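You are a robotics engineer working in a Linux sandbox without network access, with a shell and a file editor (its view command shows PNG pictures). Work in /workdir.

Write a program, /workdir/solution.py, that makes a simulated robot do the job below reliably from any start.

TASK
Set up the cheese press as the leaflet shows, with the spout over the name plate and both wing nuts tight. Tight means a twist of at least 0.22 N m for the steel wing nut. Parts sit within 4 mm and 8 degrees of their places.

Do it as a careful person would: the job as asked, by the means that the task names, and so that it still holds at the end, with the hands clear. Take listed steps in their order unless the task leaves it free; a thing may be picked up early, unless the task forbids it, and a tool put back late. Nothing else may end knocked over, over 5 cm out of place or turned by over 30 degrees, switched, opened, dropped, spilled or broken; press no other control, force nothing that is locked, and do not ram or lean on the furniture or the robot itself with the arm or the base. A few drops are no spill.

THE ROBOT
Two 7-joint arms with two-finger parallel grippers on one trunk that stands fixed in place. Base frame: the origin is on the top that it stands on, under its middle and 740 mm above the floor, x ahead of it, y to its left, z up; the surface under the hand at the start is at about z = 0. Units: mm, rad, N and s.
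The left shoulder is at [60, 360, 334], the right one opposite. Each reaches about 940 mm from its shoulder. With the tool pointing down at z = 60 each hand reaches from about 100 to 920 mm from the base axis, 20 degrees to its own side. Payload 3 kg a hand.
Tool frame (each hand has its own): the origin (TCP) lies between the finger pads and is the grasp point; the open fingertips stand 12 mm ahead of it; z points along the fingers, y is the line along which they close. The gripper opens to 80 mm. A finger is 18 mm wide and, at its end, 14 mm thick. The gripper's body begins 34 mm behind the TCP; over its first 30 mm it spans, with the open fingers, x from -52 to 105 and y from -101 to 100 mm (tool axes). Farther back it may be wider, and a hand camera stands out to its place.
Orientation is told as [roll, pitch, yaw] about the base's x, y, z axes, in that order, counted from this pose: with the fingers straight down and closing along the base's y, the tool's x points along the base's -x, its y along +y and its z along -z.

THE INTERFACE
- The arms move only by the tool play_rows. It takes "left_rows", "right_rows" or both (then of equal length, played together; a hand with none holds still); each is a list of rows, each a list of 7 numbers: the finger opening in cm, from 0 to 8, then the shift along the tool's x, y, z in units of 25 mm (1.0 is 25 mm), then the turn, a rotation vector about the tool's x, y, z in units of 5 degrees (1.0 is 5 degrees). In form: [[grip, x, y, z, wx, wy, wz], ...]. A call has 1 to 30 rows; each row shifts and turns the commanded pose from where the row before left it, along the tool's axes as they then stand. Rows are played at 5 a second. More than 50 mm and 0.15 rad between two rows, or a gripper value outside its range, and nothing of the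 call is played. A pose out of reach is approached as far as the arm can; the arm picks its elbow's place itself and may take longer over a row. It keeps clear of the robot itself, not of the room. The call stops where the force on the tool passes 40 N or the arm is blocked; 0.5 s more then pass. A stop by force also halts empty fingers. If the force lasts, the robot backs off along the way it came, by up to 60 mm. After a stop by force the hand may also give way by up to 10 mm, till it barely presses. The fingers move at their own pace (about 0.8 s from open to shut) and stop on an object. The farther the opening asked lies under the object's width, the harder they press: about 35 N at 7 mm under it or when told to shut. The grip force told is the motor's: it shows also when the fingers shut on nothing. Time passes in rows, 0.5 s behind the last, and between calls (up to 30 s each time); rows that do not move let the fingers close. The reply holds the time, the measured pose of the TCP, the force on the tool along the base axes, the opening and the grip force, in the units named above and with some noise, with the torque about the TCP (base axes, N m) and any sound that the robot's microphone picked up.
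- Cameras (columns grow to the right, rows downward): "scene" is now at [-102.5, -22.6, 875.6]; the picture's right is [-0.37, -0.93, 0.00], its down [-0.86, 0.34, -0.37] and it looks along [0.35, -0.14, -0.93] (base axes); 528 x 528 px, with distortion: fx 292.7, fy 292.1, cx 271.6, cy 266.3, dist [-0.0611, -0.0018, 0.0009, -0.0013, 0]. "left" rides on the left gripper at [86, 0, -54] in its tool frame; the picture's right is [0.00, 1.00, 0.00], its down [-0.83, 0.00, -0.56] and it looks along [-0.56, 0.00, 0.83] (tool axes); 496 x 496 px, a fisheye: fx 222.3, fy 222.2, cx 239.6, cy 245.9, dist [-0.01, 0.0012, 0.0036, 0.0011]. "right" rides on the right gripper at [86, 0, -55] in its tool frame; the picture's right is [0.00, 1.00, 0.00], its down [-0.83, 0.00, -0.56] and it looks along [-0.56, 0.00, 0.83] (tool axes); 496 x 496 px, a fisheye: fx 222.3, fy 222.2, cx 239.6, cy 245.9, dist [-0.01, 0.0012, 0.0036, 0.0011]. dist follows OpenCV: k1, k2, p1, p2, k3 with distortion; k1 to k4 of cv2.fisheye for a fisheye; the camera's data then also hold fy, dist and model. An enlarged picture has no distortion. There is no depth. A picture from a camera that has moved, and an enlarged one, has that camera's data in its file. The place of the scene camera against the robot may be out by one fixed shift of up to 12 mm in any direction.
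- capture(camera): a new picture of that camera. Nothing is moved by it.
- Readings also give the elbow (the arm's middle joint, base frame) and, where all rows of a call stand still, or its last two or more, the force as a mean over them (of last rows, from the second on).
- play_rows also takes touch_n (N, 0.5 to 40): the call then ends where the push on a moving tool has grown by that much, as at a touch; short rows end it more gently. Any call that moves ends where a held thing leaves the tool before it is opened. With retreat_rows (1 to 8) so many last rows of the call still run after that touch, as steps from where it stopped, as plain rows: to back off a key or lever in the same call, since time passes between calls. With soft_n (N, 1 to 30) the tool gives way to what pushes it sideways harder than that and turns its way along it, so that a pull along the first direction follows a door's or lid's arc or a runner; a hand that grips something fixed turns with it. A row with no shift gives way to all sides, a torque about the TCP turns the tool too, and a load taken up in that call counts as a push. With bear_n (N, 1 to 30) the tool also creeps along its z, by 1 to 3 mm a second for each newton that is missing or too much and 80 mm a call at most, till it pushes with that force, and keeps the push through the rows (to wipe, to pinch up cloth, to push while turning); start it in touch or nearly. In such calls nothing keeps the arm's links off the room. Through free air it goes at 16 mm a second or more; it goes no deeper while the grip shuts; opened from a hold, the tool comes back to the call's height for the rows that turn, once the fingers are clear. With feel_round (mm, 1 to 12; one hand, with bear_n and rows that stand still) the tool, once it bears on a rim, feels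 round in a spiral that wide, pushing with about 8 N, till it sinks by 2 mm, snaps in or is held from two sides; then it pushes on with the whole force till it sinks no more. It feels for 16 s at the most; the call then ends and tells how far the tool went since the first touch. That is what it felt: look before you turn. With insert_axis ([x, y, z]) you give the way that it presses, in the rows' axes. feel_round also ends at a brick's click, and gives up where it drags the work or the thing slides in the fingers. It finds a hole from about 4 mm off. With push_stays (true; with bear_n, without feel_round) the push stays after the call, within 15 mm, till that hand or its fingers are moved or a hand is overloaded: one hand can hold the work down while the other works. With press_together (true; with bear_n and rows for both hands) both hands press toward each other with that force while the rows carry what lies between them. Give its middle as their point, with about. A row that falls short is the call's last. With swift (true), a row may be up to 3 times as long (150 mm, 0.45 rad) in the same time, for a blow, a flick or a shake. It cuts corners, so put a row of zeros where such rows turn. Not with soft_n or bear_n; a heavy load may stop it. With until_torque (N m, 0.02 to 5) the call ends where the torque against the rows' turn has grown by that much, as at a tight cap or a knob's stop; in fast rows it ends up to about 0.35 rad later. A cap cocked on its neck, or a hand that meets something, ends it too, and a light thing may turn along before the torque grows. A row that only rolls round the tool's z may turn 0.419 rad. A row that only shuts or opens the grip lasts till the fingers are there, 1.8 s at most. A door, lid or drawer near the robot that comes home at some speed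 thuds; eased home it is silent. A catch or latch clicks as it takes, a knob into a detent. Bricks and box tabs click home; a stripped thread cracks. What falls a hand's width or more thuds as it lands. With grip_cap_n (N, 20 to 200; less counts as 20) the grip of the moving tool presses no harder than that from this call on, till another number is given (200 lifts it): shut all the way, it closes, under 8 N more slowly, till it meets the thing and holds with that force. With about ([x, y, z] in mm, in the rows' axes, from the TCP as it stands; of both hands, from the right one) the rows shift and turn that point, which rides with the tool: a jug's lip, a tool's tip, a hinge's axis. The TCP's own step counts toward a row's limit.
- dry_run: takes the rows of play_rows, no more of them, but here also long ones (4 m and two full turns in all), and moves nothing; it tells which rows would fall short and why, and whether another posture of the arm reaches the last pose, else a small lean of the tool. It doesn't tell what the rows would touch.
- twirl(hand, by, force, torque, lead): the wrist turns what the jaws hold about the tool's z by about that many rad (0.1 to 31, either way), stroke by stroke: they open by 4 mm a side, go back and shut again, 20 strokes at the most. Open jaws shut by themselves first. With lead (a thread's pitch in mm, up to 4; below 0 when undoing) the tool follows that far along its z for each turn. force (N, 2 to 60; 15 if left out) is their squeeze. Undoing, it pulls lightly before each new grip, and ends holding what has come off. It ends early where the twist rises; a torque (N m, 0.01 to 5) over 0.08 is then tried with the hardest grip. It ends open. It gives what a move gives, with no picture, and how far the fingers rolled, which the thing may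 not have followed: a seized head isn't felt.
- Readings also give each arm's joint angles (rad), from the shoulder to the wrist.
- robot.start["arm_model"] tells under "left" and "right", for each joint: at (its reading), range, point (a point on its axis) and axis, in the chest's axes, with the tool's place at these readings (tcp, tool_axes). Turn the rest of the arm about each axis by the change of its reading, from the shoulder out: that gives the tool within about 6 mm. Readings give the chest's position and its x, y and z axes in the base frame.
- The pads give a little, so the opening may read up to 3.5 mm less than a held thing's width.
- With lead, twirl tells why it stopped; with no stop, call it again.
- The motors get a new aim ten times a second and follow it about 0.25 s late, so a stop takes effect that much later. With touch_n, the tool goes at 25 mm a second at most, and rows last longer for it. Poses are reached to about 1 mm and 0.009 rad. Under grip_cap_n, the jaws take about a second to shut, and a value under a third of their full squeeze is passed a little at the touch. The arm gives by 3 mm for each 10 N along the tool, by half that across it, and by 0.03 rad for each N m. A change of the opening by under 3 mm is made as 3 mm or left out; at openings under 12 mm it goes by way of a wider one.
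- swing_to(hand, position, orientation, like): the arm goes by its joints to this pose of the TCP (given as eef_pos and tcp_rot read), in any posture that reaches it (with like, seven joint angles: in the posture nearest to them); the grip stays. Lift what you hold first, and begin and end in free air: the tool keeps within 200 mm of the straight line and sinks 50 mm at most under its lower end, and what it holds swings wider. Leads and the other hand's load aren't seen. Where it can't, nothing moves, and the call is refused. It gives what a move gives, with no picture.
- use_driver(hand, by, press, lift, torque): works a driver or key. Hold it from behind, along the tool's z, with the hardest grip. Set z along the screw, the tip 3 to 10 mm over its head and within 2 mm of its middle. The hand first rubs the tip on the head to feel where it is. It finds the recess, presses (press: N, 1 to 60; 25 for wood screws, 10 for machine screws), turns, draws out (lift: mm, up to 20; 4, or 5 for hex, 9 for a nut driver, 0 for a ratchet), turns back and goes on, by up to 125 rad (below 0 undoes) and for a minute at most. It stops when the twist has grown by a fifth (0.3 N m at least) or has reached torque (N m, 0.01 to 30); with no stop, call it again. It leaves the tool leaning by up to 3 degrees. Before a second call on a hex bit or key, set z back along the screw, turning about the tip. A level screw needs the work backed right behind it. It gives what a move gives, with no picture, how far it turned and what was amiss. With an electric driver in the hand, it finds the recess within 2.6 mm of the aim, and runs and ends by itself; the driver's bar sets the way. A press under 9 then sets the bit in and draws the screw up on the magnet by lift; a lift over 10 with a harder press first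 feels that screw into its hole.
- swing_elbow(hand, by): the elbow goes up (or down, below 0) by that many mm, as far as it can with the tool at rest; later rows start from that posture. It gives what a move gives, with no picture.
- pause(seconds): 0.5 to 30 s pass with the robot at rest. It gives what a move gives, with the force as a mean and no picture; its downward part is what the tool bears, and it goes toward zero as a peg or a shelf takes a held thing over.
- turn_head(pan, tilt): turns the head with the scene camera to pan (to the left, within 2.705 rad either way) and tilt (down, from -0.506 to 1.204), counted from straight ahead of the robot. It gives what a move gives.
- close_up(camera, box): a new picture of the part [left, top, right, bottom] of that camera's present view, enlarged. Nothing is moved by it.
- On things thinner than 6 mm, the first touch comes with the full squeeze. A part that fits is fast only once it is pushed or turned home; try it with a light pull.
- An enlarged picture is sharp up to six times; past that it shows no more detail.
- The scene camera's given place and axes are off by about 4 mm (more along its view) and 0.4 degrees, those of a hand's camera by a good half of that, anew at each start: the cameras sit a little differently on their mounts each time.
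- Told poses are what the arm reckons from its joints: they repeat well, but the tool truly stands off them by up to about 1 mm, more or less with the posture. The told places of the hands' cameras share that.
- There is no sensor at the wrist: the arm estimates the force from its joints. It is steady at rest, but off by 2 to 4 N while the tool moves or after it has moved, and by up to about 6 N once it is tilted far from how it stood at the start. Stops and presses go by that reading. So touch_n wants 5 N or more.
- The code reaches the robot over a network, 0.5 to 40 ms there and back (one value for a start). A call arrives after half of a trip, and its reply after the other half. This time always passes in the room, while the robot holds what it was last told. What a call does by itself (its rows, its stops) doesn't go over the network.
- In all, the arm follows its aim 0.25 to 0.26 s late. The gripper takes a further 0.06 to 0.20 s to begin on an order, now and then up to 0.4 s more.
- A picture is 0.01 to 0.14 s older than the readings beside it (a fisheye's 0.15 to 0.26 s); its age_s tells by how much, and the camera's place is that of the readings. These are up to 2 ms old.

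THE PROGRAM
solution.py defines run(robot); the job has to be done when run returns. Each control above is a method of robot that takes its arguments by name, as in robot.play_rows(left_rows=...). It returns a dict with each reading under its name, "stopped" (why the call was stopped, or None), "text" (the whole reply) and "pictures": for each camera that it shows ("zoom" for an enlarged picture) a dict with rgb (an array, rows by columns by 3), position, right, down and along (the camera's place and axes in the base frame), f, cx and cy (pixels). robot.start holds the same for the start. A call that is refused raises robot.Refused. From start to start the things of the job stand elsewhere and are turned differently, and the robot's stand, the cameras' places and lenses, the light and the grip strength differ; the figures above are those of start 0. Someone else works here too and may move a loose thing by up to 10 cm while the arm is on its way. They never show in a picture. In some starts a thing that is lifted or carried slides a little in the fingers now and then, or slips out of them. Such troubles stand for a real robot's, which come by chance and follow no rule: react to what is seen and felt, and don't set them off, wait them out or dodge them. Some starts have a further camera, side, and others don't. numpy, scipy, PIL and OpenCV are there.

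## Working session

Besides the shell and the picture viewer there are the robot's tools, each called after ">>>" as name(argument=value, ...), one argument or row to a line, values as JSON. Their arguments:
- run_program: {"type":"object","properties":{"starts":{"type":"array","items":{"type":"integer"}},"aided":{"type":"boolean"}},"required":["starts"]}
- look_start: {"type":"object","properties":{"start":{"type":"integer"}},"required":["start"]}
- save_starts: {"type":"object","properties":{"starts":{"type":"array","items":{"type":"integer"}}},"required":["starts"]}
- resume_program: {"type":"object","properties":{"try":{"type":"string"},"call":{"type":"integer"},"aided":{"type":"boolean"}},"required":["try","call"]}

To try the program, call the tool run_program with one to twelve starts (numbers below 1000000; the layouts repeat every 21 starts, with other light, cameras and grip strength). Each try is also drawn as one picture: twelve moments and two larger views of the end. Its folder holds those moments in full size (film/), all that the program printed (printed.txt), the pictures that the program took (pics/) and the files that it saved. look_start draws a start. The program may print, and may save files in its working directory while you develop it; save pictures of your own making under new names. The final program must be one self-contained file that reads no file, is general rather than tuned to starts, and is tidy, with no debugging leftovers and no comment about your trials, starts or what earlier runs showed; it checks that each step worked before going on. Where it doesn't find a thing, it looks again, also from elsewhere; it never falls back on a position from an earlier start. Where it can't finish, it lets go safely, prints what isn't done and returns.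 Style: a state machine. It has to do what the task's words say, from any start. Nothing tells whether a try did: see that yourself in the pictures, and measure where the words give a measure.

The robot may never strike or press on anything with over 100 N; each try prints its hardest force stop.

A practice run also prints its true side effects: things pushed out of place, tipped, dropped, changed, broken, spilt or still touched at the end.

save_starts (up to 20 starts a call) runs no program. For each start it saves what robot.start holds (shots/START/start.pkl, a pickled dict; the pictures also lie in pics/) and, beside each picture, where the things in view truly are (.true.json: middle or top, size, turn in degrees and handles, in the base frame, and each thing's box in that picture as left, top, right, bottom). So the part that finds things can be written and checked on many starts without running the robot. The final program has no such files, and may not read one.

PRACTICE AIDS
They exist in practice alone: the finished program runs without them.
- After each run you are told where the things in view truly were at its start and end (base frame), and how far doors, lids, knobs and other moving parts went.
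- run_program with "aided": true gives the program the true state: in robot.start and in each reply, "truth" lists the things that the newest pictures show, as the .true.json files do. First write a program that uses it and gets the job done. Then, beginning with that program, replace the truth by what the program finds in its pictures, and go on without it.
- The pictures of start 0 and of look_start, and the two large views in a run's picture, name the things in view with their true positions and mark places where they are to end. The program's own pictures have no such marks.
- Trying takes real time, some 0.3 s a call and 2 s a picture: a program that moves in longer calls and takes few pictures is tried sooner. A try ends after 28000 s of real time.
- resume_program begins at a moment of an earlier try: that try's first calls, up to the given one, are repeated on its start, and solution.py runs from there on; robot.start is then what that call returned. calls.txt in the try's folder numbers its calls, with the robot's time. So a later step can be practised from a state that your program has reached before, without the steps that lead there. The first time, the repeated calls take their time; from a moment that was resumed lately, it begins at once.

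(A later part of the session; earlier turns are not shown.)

```bash
cd /workdir; cat dev/nutx.py; cat dev/c2.py; cat dev/exp.py; cat dev/shp.py; cat lay.py
```

```text
def room0():
    T=[dict(name=n,centre=c,yaw=y,size=s,foot_top_z=[0,s[2]]) for n,c,y,s in [('press base',[311,-94,110],-93,[250,170,220]),('drip tray',[203,157,10],-54,[132,160,20]),('cheese press leaflet',[653,-365,133],-91,[420,193,265]),('canning jar',[690,280,84],0,[90,90,168]),('canning jar',[620,-730,63],0,[80,80,126]),('canning jar',[680,400,63],0,[80,80,126])]]
    S=true_solids(T); B=flat(311,-94,0,np.radians(-93))
    S['stack']=[prism(*B.p[:2],0,52,67),prism(*B.p[:2],0,111,47)]; S['beam']=[prism(*B.p[:2],100,174,1,BEAM_HALF,B.yaw)]
    return S,B
def nutgrip(a,f,xc=4.,zc=7.5):
    z=-np.array([0,np.sin(a),np.cos(a)]); y=np.array([f,0,0.]); x=np.cross(y,z); R=np.column_stack([x,y,z])
    s=-np.sign(x[1]) if a>0 else 0
    return Pose(np.array([0,0,16.5])-R@np.array([s*xc,0,zc]),R)
def nuts(link): return true_things(link.truth,'steel wing nut')
def near(link,p): return min(nuts(link),key=lambda t:np.linalg.norm(t['centre']-p))
def tilted(x,y,yaw,rho): return Pose(np.array([x,y,8.5*np.sin(rho)]),yawed(yaw)@turn((1,0,0),rho))
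def standup(link,pl,t,spots):
    N=flat(*t['centre'][:2],0,np.radians(t['yaw']))@Pose(np.array([0,11.5,8.5]),turn((1,0,0),np.pi/2))
    G=[nutgrip(np.radians(a),f) for a in(45,55) for f in(1,-1)]
    puts=[tilted(x,y,a,np.radians(r)) for x,y in spots for a in Y[::2] for r in(15,)]
    c,h,g,ra,w,rb,v=choose(pl,pl.hands,G,[N],puts,56,'none',('table',),80,[0,0,1,1]); print('==',h.side,c,g.p,ra.key,ra.clearance,rb.key,rb.clearance)
    pl.park(pl.other(h)); h.jaws(56); pl.enter(h,[ra]); snap(link,h.side,N.p,40)
    h.settle(w.shifted(UP*15)); snap(link,h.side,N.p,60); h.feel(UP*-15); h.jaws(0); h.move(w.shifted(UP*90),15); snap(link,h.side,h.pose.p,60); print(near(link,h.pose.p))
    h.load=np.array([[0,0,10,15.]]); h.load_tilt=.9; pl.enter(h,[rb]); h.move(v.shifted(UP*10)); h.feel(UP*-13,5,2); print('contact',(h.pose@g.inverse()).p,(v@g.inverse()).p)
    snap(link,h.side,h.pose.p,60); h.jaws(56); h.load=np.zeros((0,4)); h.move(v.shifted(UP*80)); snap(link,h.side,v.p,40); t=near(link,v.p); print(t)
    return t
def regrasp(link,pl,t,rod):
    N=flat(*t['centre'][:2],0,np.radians(t['yaw'])); g=Pose(UP*20,tool_down(np.pi/2))
    c,h,g,ra,w,rb,v=choose(pl,pl.hands,[g],[N,N@flat(0,0,0,np.pi)],[rod@flat(0,0,205,a) for a in Y],56,'none',('rods','beam'),50,[0]); print('==',h.side,c,g.p,ra.key,ra.clearance,rb.key,rb.clearance)
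    pl.park(pl.other(h)); h.jaws(56); pl.enter(h,[ra]); snap(link,h.side,N.p,40)
    h.settle(w.shifted(UP*25)); snap(link,h.side,N.p+UP*10,50); h.feel(UP*-25); h.jaws(0); h.move(w.shifted(UP*90),15); snap(link,h.side,h.pose.p,50); print(near(link,h.pose.p),h.pose.p)
    h.load=np.array([[0,0,10,15.]]); pl.enter(h,[rb]); h.settle(v.shifted(UP*21)); snap(link,h.side,h.pose.p+UP*-15,50); print(near(link,h.pose.p),h.pose.p)
    return h
def state(link):
    link.call('capture',camera='scene'); print('ST',[(t['name'][6:],t['centre'],t['yaw'],t['tilt'],t['foot_top_z']) for t in link.truth if t['name'] in('steel wing nut','press spring','press beam','press base') and t['centre'][2]>30])
def direct(link,pl,t,rod,off=(0,0,0),AA=(45,62,75,90)):
    N=flat(*t['centre'][:2],0,np.radians(t['yaw']))@Pose(np.array([0,11.5,8.5]),turn((1,0,0),np.pi/2))
    G=[nutgrip(np.radians(a),f,4*(90-a)/45,4.5+2.3*min(1,(90-a)/28)) for a in AA for f in(1,-1)]
    c,h,g,ra,w,rb,v=choose(pl,pl.hands,G,[N],[rod@flat(0,0,209,a) for a in Y],56,'none',('rods','beam'),45,[0]*8); print('==',h.side,c,g.p,g.R,ra.key,ra.clearance,rb.key,rb.clearance)
    pl.park(pl.other(h)); h.jaws(56); pl.enter(h,[ra]); snap(link,h.side,N.p,40)
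    print(near(link,N.p)); h.jaws(20); h.settle(w.shifted(UP*22)); h.feel(UP*-12.5); h.move(w.shifted(UP*22),5); h.jaws(56); snap(link,h.side,N.p,50); print('levelled',near(link,N.p))
    h.feel(UP*-22); h.jaws(0); h.move(w.shifted(UP*90),15); snap(link,h.side,h.pose.p,60); print(near(link,h.pose.p),h.gap)
    h.load=np.array([[0,0,10,15.]]); h.load_tilt=1.5; pl.enter(h,[rb]); h.settle(v.shifted(UP*17+off)); snap(link,h.side,rod.p+UP*225,50); print(near(link,h.pose.p))
    h.feel(UP*-20,5,2); print('contact',(h.pose@g.inverse()).p,(v@g.inverse()).p)
    if (h.pose@g.inverse()).p[2]>213:
        h.play([h.row()]*3,bear_n=6,feel_round=5,insert_axis=(h.aim.R.T@-UP).tolist()); print('felt',(h.pose@g.inverse()).p); state(link)
    snap(link,h.side,rod.p+UP*220,50); h.jaws(56); h.load=np.zeros((0,4)); h.move(v.shifted(UP*45)); state(link)
    return (v@g.inverse()).yaw

def relay(link,pl,t,spot):
    N=flat(*t['centre'][:2],0,np.radians(t['yaw']))
    G=[Pose(np.array([0,-3,8.5]),tool_down(a,l))@Pose(-np.array([-4*l/.78,0,7.5]),np.eye(3)) for a in(np.pi/6,7*np.pi/6) for l in(0,.26,-.26,.52,-.48)]
    c,h,g,ra,w,rb,v=choose(pl,pl.hands,G,[N],[flat(*spot,0,a) for a in Y[::3]],50,'none',('table',),70,[0]*len(G)); print('==',h.side,c,g.p,ra.key,ra.clearance,rb.key,rb.clearance)
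    pl.park(pl.other(h)); h.jaws(50); pl.enter(h,[ra]); h.settle(w.shifted(UP*15)); h.feel(UP*-15); h.jaws(0); h.move(w.shifted(UP*90),15); snap(link,h.side,h.pose.p,60); print(near(link,h.pose.p))
    h.load=np.array([[0,0,10,25.]]); h.load_tilt=1.5; pl.enter(h,[rb]); h.move(v.shifted(UP*10)); h.feel(UP*-11,5,2); h.jaws(50); h.load=np.zeros((0,4)); h.move(v.shifted(UP*70)); snap(link,h.side); t=near(link,v.p); print(t); return t
def engage(link,pl,p,yaw,hands):
    out=[]
    ways=[[Pose(at_height(p,228.5),tool_down(yaw+np.pi/2+f-k*np.pi/3)) for k in(3,2,1,0)]+[Pose(at_height(p,275),tool_down(yaw+np.pi/2+f))] for f in(0,np.pi)]
    for h in hands: out+=[(r.cost,h,r) for r in pl.reaches(h,ways,56,touches=('rods','beam'),other=PARK)]
    c,h,r=min(out,key=lambda o:o[0]); print('==',h.side,c,r.key,r.entry,r.clearance)
    pl.park(pl.other(h)); h.jaws(52); pl.enter(h,[r]); h.settle(ways[r.index][3],step=10); return h
def stroke(h,parts=1,**kw):
    h.jaws(0); z0=h.pose.p[2]; T=[h.read('wrist_torque')[2]]; y0=h.pose.yaw; g=[h.gap]; stop=None
    for k in range(parts):
        stop=h.play([h.row(spin=(0,0,np.pi/8))]*(8//parts),**kw)['stopped']; T.append(h.read('wrist_torque')[2]); g.append(h.gap)
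        if stop: break
    print('STROKE',h.side,'z %.1f %.1f'%(z0,h.pose.p[2]),'T',np.array(T),'turned %.2f'%((y0-h.pose.yaw+.3)%(2*np.pi)-.3),'gap',g,'F',h.read('wrist_force'),h.q,stop and stop[:60])
    return stop
def back(h):
    h.opening=52; h.play([h.row()]+[h.row(spin=(0,0,-np.pi/8))]*8+[h.row((0,0,.625))])
import pickle
REC=[]
def shot(link,cam,tag,box=None):
    r=link.call('capture',camera=cam) if box is None else link.call('close_up',camera=cam,box=[int(b) for b in box])
    pic=r['pictures'][cam if box is None else 'zoom']
    REC.append(dict(tag=tag,cam=cam,zoom=box is not None,truth=r.get('truth'),readings={k:v for k,v in link.readings.items() if k.startswith(('left_','right_'))}))
    pickle.dump(REC,open('rec.pkl','wb')); return pic
def box_of(pic,pts,n):
    uv=np.array([proj(pic,p) for p in pts]); c=(uv.min(0)+uv.max(0))/2; h=min((uv.max(0)-uv.min(0)).max()/2,n/2-1); c=np.clip(c,h,n-1-h)
    return [c[0]-h,c[1]-h,c[0]+h,c[1]+h]
def look(link,h,tag,pts=None):
    pic=shot(link,h.side,tag)
    if pts is not None: shot(link,h.side,tag,box_of(pic,pts,496))
def cube(p,r): return [np.array(p)+(a,b,c) for a in(-r,r) for b in(-r,r) for c in(-r/2,r/2)]
def nearest(link,name,p):
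    ts=true_things(link.truth,name); return min(ts,key=lambda t:np.linalg.norm(t['centre']-p)) if ts else None
def rel(link,h,name):
    t=nearest(link,name,h.pose.p); return t and (h.pose.inverse().apply(t['centre']).round(1).tolist(),t['tilt'],round(float(np.degrees(wrap(np.radians(t['yaw'])-h.pose.yaw)))),h.gap)
def transfer(link,pl,name,P,G,pen,picks,puts,gap,touch,hover,load,zoom,depth=6):
    S=pl.solids; key=key_of(S,name,P.p)
    for _ in range(3):
        c,h,g,ra,w,rb,v=choose(pl,pl.hands,G,picks,puts,gap,key,touch,hover,pen); log('==',name,h.side,c,g.p,ra.key,ra.clearance,rb.key,rb.clearance)
        pl.park(pl.other(h)); h.jaws(gap); pl.enter(h,[ra]); look(link,h,'table '+name)
        t=nearest(link,name,P.p); N=flat(*t['centre'][:2],0,np.radians(t['yaw']))@flat(0,14 if name=='drip tray' else 0)
        if np.linalg.norm(N.p-P.p)<2:
            h.settle(w.shifted(UP*15)); h.feel(UP*-15); look(link,h,'low '+name)
            t=nearest(link,name,P.p); N=flat(*t['centre'][:2],0,np.radians(t['yaw']))@flat(0,14 if name=='drip tray' else 0)
            if np.linalg.norm(N.p-P.p)<2: break
            log('LATE'); h.move(w.shifted(UP*90))
        log('!MOVED',name,N.p-P.p,N.yaw-P.yaw,t['tilt']); picks=[N@P.inverse()@k for k in picks]; P=N
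        S[key]=true_solids([t]).popitem()[1] if False else [s for k,s in true_solids([t]).items() if k!='walls'][0]
    h.jaws(0); del S[key]; g0=h.gap
    r=h.play(h.rows_to(w.shifted(UP*90),15)); look(link,h,'held '+name,cube(h.pose.p,zoom)); log('!REL lifted',name,g0,rel(link,h,name),r['stopped'])
    if r['stopped']: return False
    h.load=np.column_stack([g.inverse().apply(load[:,:3]),load[:,3]])
    h.load_tilt=.35 if name in('drip tray','curd hoop') else .9
    try:
        pl.enter(h,[rb]); h.settle(v.shifted(UP*min(hover,{'press beam':82,'press spring':60,'pusher block':28,'follower disc':36,'curd hoop':30}.get(name,25))))
    except Trouble as e:
        log('!TROUBLE',name,e,h.pose.p); link.call('pause',seconds=2); look(link,h,'lost '+name); log('!AT',tt(link,name)); return False
    look(link,h,'over '+name,cube(h.pose.p,zoom)); log('!REL over  ',name,g0,rel(link,h,name))
    h.feel(UP*(v.p[2]-depth-h.aim.p[2])); log('!contact',name,(h.pose@g.inverse()).p-(v@g.inverse()).p); h.play([h.row()]*2)
    h.jaws(gap); h.load=np.zeros((0,4)); h.move(v.shifted(UP*min(hover,90))); look(link,h,'placed '+name); t=nearest(link,name,v.p); log('!placed',name,t and (t['centre']-(v@g.inverse()).p,t['tilt'],t['foot_top_z']))
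    h.move(v.shifted(UP*hover)); return True
def run(robot):
    link,L,R,pl=setup(robot,900)
    link.call('play_rows',left_rows=[L.row((0,0,-s)) for s in(20,40,40,40,20)],right_rows=[R.row((0,0,-s)) for s in(20,40,40,40,20)])
    L.aim,R.aim=L.pose,R.pose
    for h in sorted((L,R),key=lambda h:-abs(h.pose.p[1])): pl.park(h)
    seen={}
    for h,s in((L,1),(R,-1)):
        pic=shot(link,h.side,'park')
        for t in link.truth: seen[(t['name'],tuple(t['centre']))]=t
        for x in(180,580):
            for y in(-250,140,560): shot(link,h.side,'tile',box_of(pic,[(x+a,s*y+b,0) for a in(-230,230) for b in(-230,230)],496))
        h.jaws(30); shot(link,h.side,'fingers30',box_of(pic,h.pose.apply([(0,-30,0),(0,30,0)]),496))
    T=list(seen.values()); pl.solids=S=true_solids(T)
    ys=[j['centre'][1]+730 for j in true_things(T,'canning jar') if j['centre'][0]==620]+[j['centre'][1]-280 for j in true_things(T,'canning jar') if j['centre'][0]==690]
    S['walls']=[prism(1275,0,0,2000,0,(500,2000)),prism(0,1650+(ys[0] if ys else 0),0,2000,0,(2000,1000))]
    b=true_things(T,'press base')[0]; B=flat(*b['centre'][:2],0,np.radians(b['yaw']))
    def at(name,k=0,off=0):
        t=true_things(T,name)[k]; return flat(*t['centre'][:2],0,np.radians(t['yaw']))@flat(0,off)
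    sym=lambda P:[P@flat(0,0,0,a) for a in Y]
    LE=(0,.3,-.3,.55); PE=[0,1,1.1,2.5]
    def go(*a):
        try: return transfer(link,pl,*a)
        except (Trouble,ValueError) as e: log('!FAIL',a[0],e); return False
    P=at('drip tray',0,14)
    G=[Pose(np.array([65*np.cos(a),65*np.sin(a),22.]),tool_down(a+f)) for a in np.radians(np.r_[-65:246:15]) for f in(np.pi/2,-np.pi/2)]
    if not go('drip tray',P,G,[0]*len(G),[P],[B@flat(0,0,32)],16,('board',),230,balls(circle(50,10,8),18),70): return
    P=at('curd hoop')
    if not go('curd hoop',P,[Pose(np.array([0,44.5,70.]),tool_down(f,l)) for f in(0,np.pi) for l in LE[:3]],PE[:3]*2,sym(P),sym(B@flat(0,0,36)),16,('board',),230,balls(np.vstack([circle(30,15,6),circle(30,55,6)]),18),60): return
    S['stack']=[prism(*B.p[:2],0,52,67),prism(*B.p[:2],0,111,47)]
    P=at('follower disc')
    if not go('follower disc',P,[Pose(UP*30,tool_down(0,l)) for l in LE[:3]],PE[:3],sym(P),sym(B@flat(0,0,84)),45,('stack',),170,balls(circle(30,10,6),14),45,3): return
    P=at('pusher block')
    if not go('pusher block',P,[Pose(UP*42,tool_down(0,l)) for l in LE],PE,sym(P),sym(B@flat(0,0,96)),70,('stack',),150,balls(np.array([[0,0,18.]]),25),40,3): return
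    P=at('press beam')
    if not go('press beam',P,[Pose(UP*17,tool_down(f,l)) for f in(0,np.pi) for l in(.3,0,-.3)],[0,1,2]*2,[P],[B@flat(0,0,148,a) for a in(0,np.pi)],60,(),100,balls(np.array([[x,0,11.] for x in range(-96,97,24)]),19),50,3): return
    S['beam']=[prism(*B.p[:2],100,174,1,BEAM_HALF,B.yaw)]
    for k,x in((0,-88),(1,88)):
        P=at('press spring',k)
        if not go('press spring',P,[Pose(UP*29,tool_down(0,l)) for l in LE],PE,sym(P),sym(B@flat(x,0,170)),40,('rods','beam'),85,balls(np.array([[0,0,9.]]),11),25,-1): return
Y=np.arange(24)*np.pi/12
def choose(pl,hands,G,picks,puts,gap,key,touch,hover,pen):
    out=[]
    for h in hands:
        W=[(i,P@g) for i,g in enumerate(G) for P in picks]; V=[(i,P@g) for i,g in enumerate(G) for P in puts]
        a=pl.reaches(h,[[w,w.shifted(UP*90)] for i,w in W],gap,touches=(key,'table'),other=PARK); b=pl.reaches(h,[[w,w.shifted(UP*hover)] for i,w in V],gap,touches=touch,other=PARK)
        A={};Bb={}
        for r in a: A.setdefault(W[r.index][0],r)
        for r in b: Bb.setdefault(V[r.index][0],r)
        out+=[(A[i].cost+Bb[i].cost+pen[i],h,G[i],A[i],W[A[i].index][1],Bb[i],V[Bb[i].index][1]) for i in A if i in Bb]
    return min(out,key=lambda o:o[0])
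def tt(link,name): return [(t['centre'],t['yaw'],t['tilt'],t['foot_top_z']) for t in true_things(link.truth,name)]
def transfer(link,pl,name,P,G,pen,picks,puts,gap,touch,hover,load,zoom,depth=6):
    S=pl.solids; key=key_of(S,name,P.p)
    for _ in range(3):
        c,h,g,ra,w,rb,v=choose(pl,pl.hands,G,picks,puts,gap,key,touch,hover,pen); print('==',name,h.side,c,g.p,ra.key,ra.clearance,rb.key,rb.clearance)
        pl.park(pl.other(h)); h.jaws(gap); pl.enter(h,[ra]); snap(link,h.side)
        t=min(true_things(link.truth,name),key=lambda t:np.hypot(*(t['centre'][:2]-P.p[:2])))
        N=flat(*t['centre'][:2],0,np.radians(t['yaw']))@flat(0,14 if name=='drip tray' else 0)
        if np.linalg.norm(N.p-P.p)<2: break
        print('MOVED',N.p-P.p); picks=[N@P.inverse()@k for k in picks]; P=N
    h.settle(w.shifted(UP*15)); h.feel(UP*-15); h.jaws(0); del S[key]
    h.move(w.shifted(UP*90),15); snap(link,h.side,h.pose.p,zoom); print(tt(link,name),'expect',(h.pose@g.inverse()).p)
    h.load=np.column_stack([g.inverse().apply(load[:,:3]),load[:,3]])
    h.load_tilt=.35 if name in('drip tray','curd hoop') else .9
    pl.enter(h,[rb]); h.settle(v.shifted(UP*min(hover,{'press beam':62,'press spring':60,'pusher block':28,'follower disc':30}.get(name,20))))
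    snap(link,h.side,h.pose.p,zoom); print(tt(link,name),'expect',(h.pose@g.inverse()).p)
    h.feel(UP*(v.p[2]-depth-h.aim.p[2])); print('contact at',(h.pose@g.inverse()).p); h.play([h.row()]*3)
    h.jaws(gap); h.load=np.zeros((0,4)); h.move(v.shifted(UP*hover)); snap(link,h.side); print(tt(link,name),'goal',(v@g.inverse()).p)
def balls(pts,r): return np.column_stack([pts,np.full(len(pts),r)])
from vis import *
PAD_LINES=np.array([[(7.5,50.1,-3.95),(8.0,49.75,8.1)],[(5.8,48.95,-4.9),(-8.7,48.95,-4.9)],[(7.45,43,10.6),(7.45,48,10.6)],[(-9.95,42,-4.85),(-9.95,48,-4.85)]])
PADS=marks(*[line(a*(1,s,1),b*(1,s,1),NONE,NONE,.6) for a,b in PAD_LINES for s in(1,-1)])
def calibrate(v):
    F=[refine(PADS,v.tool@flat(0,y,z),[v],np.array([4,4,4,0,0,0.]),2.5,v.tool.R) for y in(-3,0,3) for z in(-3,0,3)]
    f=max(F,key=lambda f:f.match); return -v.tool.inverse().apply(f.pose.p)
import functools
def shifts(d):
    f=d+'/shift.pkl'
    if not os.path.exists(f):
        R=records(d); out={}
        for cam in('left','right'):
            r=[r for r in R if r['cam']==cam and r['tag']=='fingers80'] or [r for r in R if r['cam']==cam and r['tag']=='park']
            out[cam]=calibrate(view_of(r[0],cover=False))
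        pickle.dump(out,open(f,'wb'))
    return pickle.load(open(f,'rb'))
SIDEWAYS=Pose(NONE,turn((1,0,0),np.pi/2))
WING=[(7.3,11.5),(8.3,3),(15.2,4.7),(20.8,12.5),(20.8,20.4),(15.7,22.9),(11.4,20.4)]
wing=slab(WING,-1.0,1.0,2.1).at(SIDEWAYS)
ROD=drum(ROD_R,BOARD_TOP,ROD_TOP,8,1)
HOLE=marks(ring(4.5,22,1.5,-1))
SH={'press base':box((-125,125),(-85,85),(0,32),6,2.2)+ROD.at(flat(88,0))+ROD.at(flat(-88,0)),
'drip tray':drum(66,0,20,5,.6,bore=62.7,floor=4)+marks(ring(50,9.5,6),ring(48,9.5,6,-1,weight=.5))+drum(4.7,66,94,2).at(SIDEWAYS.shifted(UP*10.5)),
'curd hoop':drum(46,0,75,5,bore=43.2,floor=48),
'follower disc':drum(41.4,0,11,4,.5)+drum(11.7,11,35,3,3),
'pusher block':drum(20.8,0,52,2.5,1),
'press beam':box((-110,110),(-17,17),(0,22),4)+HOLE.at(flat(88,0))+HOLE.at(flat(-88,0)),
'press spring':drum(9,0,32,1.5,bore=4.7),
'steel wing nut':drum(8.3,0,11.5,2,1)+wing+wing.at(flat(0,0,0,np.pi))}
def true_pose(t):
    P=flat(*t['centre'][:2],t['foot_top_z'][0],np.radians(t['yaw']))
    if t['name']=='drip tray': P=P@flat(0,14)
    if t['name']=='steel wing nut': P=P@SIDEWAYS.shifted(np.array([0,11.5,8.5]))
    return P
def target(r,v,name):
    ts=[t for t in r['truth'] if t['name']==name]
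    return min(ts,key=lambda t:np.linalg.norm(v.project(np.array(t['centre']))[0]-248)) if ts else None
def back_rgb(t):
    L,u,w=np.moveaxis(t,-1,0); g=L-u/8+w/4; return np.clip(np.exp(np.stack([g+u,g,g+u/2-w],-1))-6,0,255).astype(np.uint8)
def plans(d):
    f=d+'/plan.pkl'
    R=records(d); out=[]
    if not os.path.exists(f):
        for cam in('left','right'):
            V=[view_of(r,shifts(d)[cam]) for r in R if r['cam']==cam and r['tag'] in('park','tile')]; y=round(V[0].camera.p[1])
            v=plan_view(V,(-100,900),(y-660,y+660)); out.append((v.tone.astype(np.float16),v.camera.p,v.camera.R,v.focal,v.centre,V[0].tool.p,V[0].tool.R))
        pickle.dump(out,open(f,'wb'))
    out=[]
    for t,p,Rr,fo,ce,tp,tR in pickle.load(open(f,'rb')):
        v=View(t.astype(np.float32),Pose(p,Rr),fo,ce,cover=gripper_shape(80).at(Pose(tp,tR))); v.rgb=back_rgb(v.tone); out.append(v)
    return out,all_truth([r for r in R if r['tag'] in('park','tile')])
KINDS={'cheese press leaflet':LEAFLET,'press base':BASE,'drip tray':TRAY,'curd hoop':HOOP,'press beam':BEAM,'follower disc':FOLLOWER,'press spring':SPRING,'steel wing nut':NUT,'pusher block':PUSHER}
import pickle, json, glob, numpy as np, cv2
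from mont import montage
def things(s):
    T = {}
    for f in glob.glob(f'shots/{s}/pics/*.true.json'):
        for t in json.load(open(f))['things']:
            T[(t['name'],tuple(t['centre']))] = t
    return list(T.values())
if __name__=='__main__':
  ims=[]
  for s in range(20):
    st = pickle.load(open(f'shots/{s}/start.pkl','rb'))
    im=np.full((210,400,3),255,np.uint8)
    k=0.21
    P=lambda x,y:(int(200-y*k),int(175-x*k))
    cnt={}
    for t in things(s):
        c=t['centre']; a=np.radians(t['yaw']); sx,sy,_=t['size']
        cnt[t['name']]=cnt.get(t['name'],0)+1
        R=np.array([[np.cos(a),-np.sin(a)],[np.sin(a),np.cos(a)]])
        col={'press base':(0,140,200),'drip tray':(120,120,120),'curd hoop':(200,200,0),'follower disc':(0,200,255),'pusher block':(0,0,140),'press beam':(0,100,255),'press spring':(0,160,0),'steel wing nut':(255,0,0)}.get(t['name'],(200,0,200))
        if t['name'] in('curd hoop','follower disc','pusher block','press spring','canning jar'):
            cv2.circle(im,P(*c[:2]),max(2,int(sx/2*k)),col,-1)
        else:
            pts=[P(*(np.array(c[:2])+R@np.array([i*sx/2,j*sy/2]))) for i,j in((1,1),(1,-1),(-1,-1),(-1,1))]
            cv2.fillPoly(im,[np.array(pts)],col)
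            if t['name']=='press base': cv2.line(im,P(*c[:2]),P(*(np.array(c[:2])+R@np.array([0,-85]))),(0,0,0),2)
    for y in(360,-360): cv2.circle(im,P(60,y),int(90*k),(0,0,0),1)
    cv2.circle(im,P(0,0),3,(0,0,0),1)
    cv2.putText(im,str(s),(3,14),0,0.5,(0,0,0),1); cv2.rectangle(im,(0,0),(399,209),(0,0,0),1)
    ims.append(im)
    print(s,sum(v for k_,v in cnt.items() if k_ not in('canning jar',)), {k_:v for k_,v in cnt.items() if k_ not in ('canning jar','press base','drip tray','curd hoop','follower disc','pusher block','press beam','cheese press leaflet')}, [(t['tilt']) for t in things(s) if 'nut' in t['name'] or 'spring' in t['name']], [ (t['centre'][:2],t['yaw']) for t in things(s) if t['name']=='press base'])
  montage(ims,'pics/lay.png',4)
```

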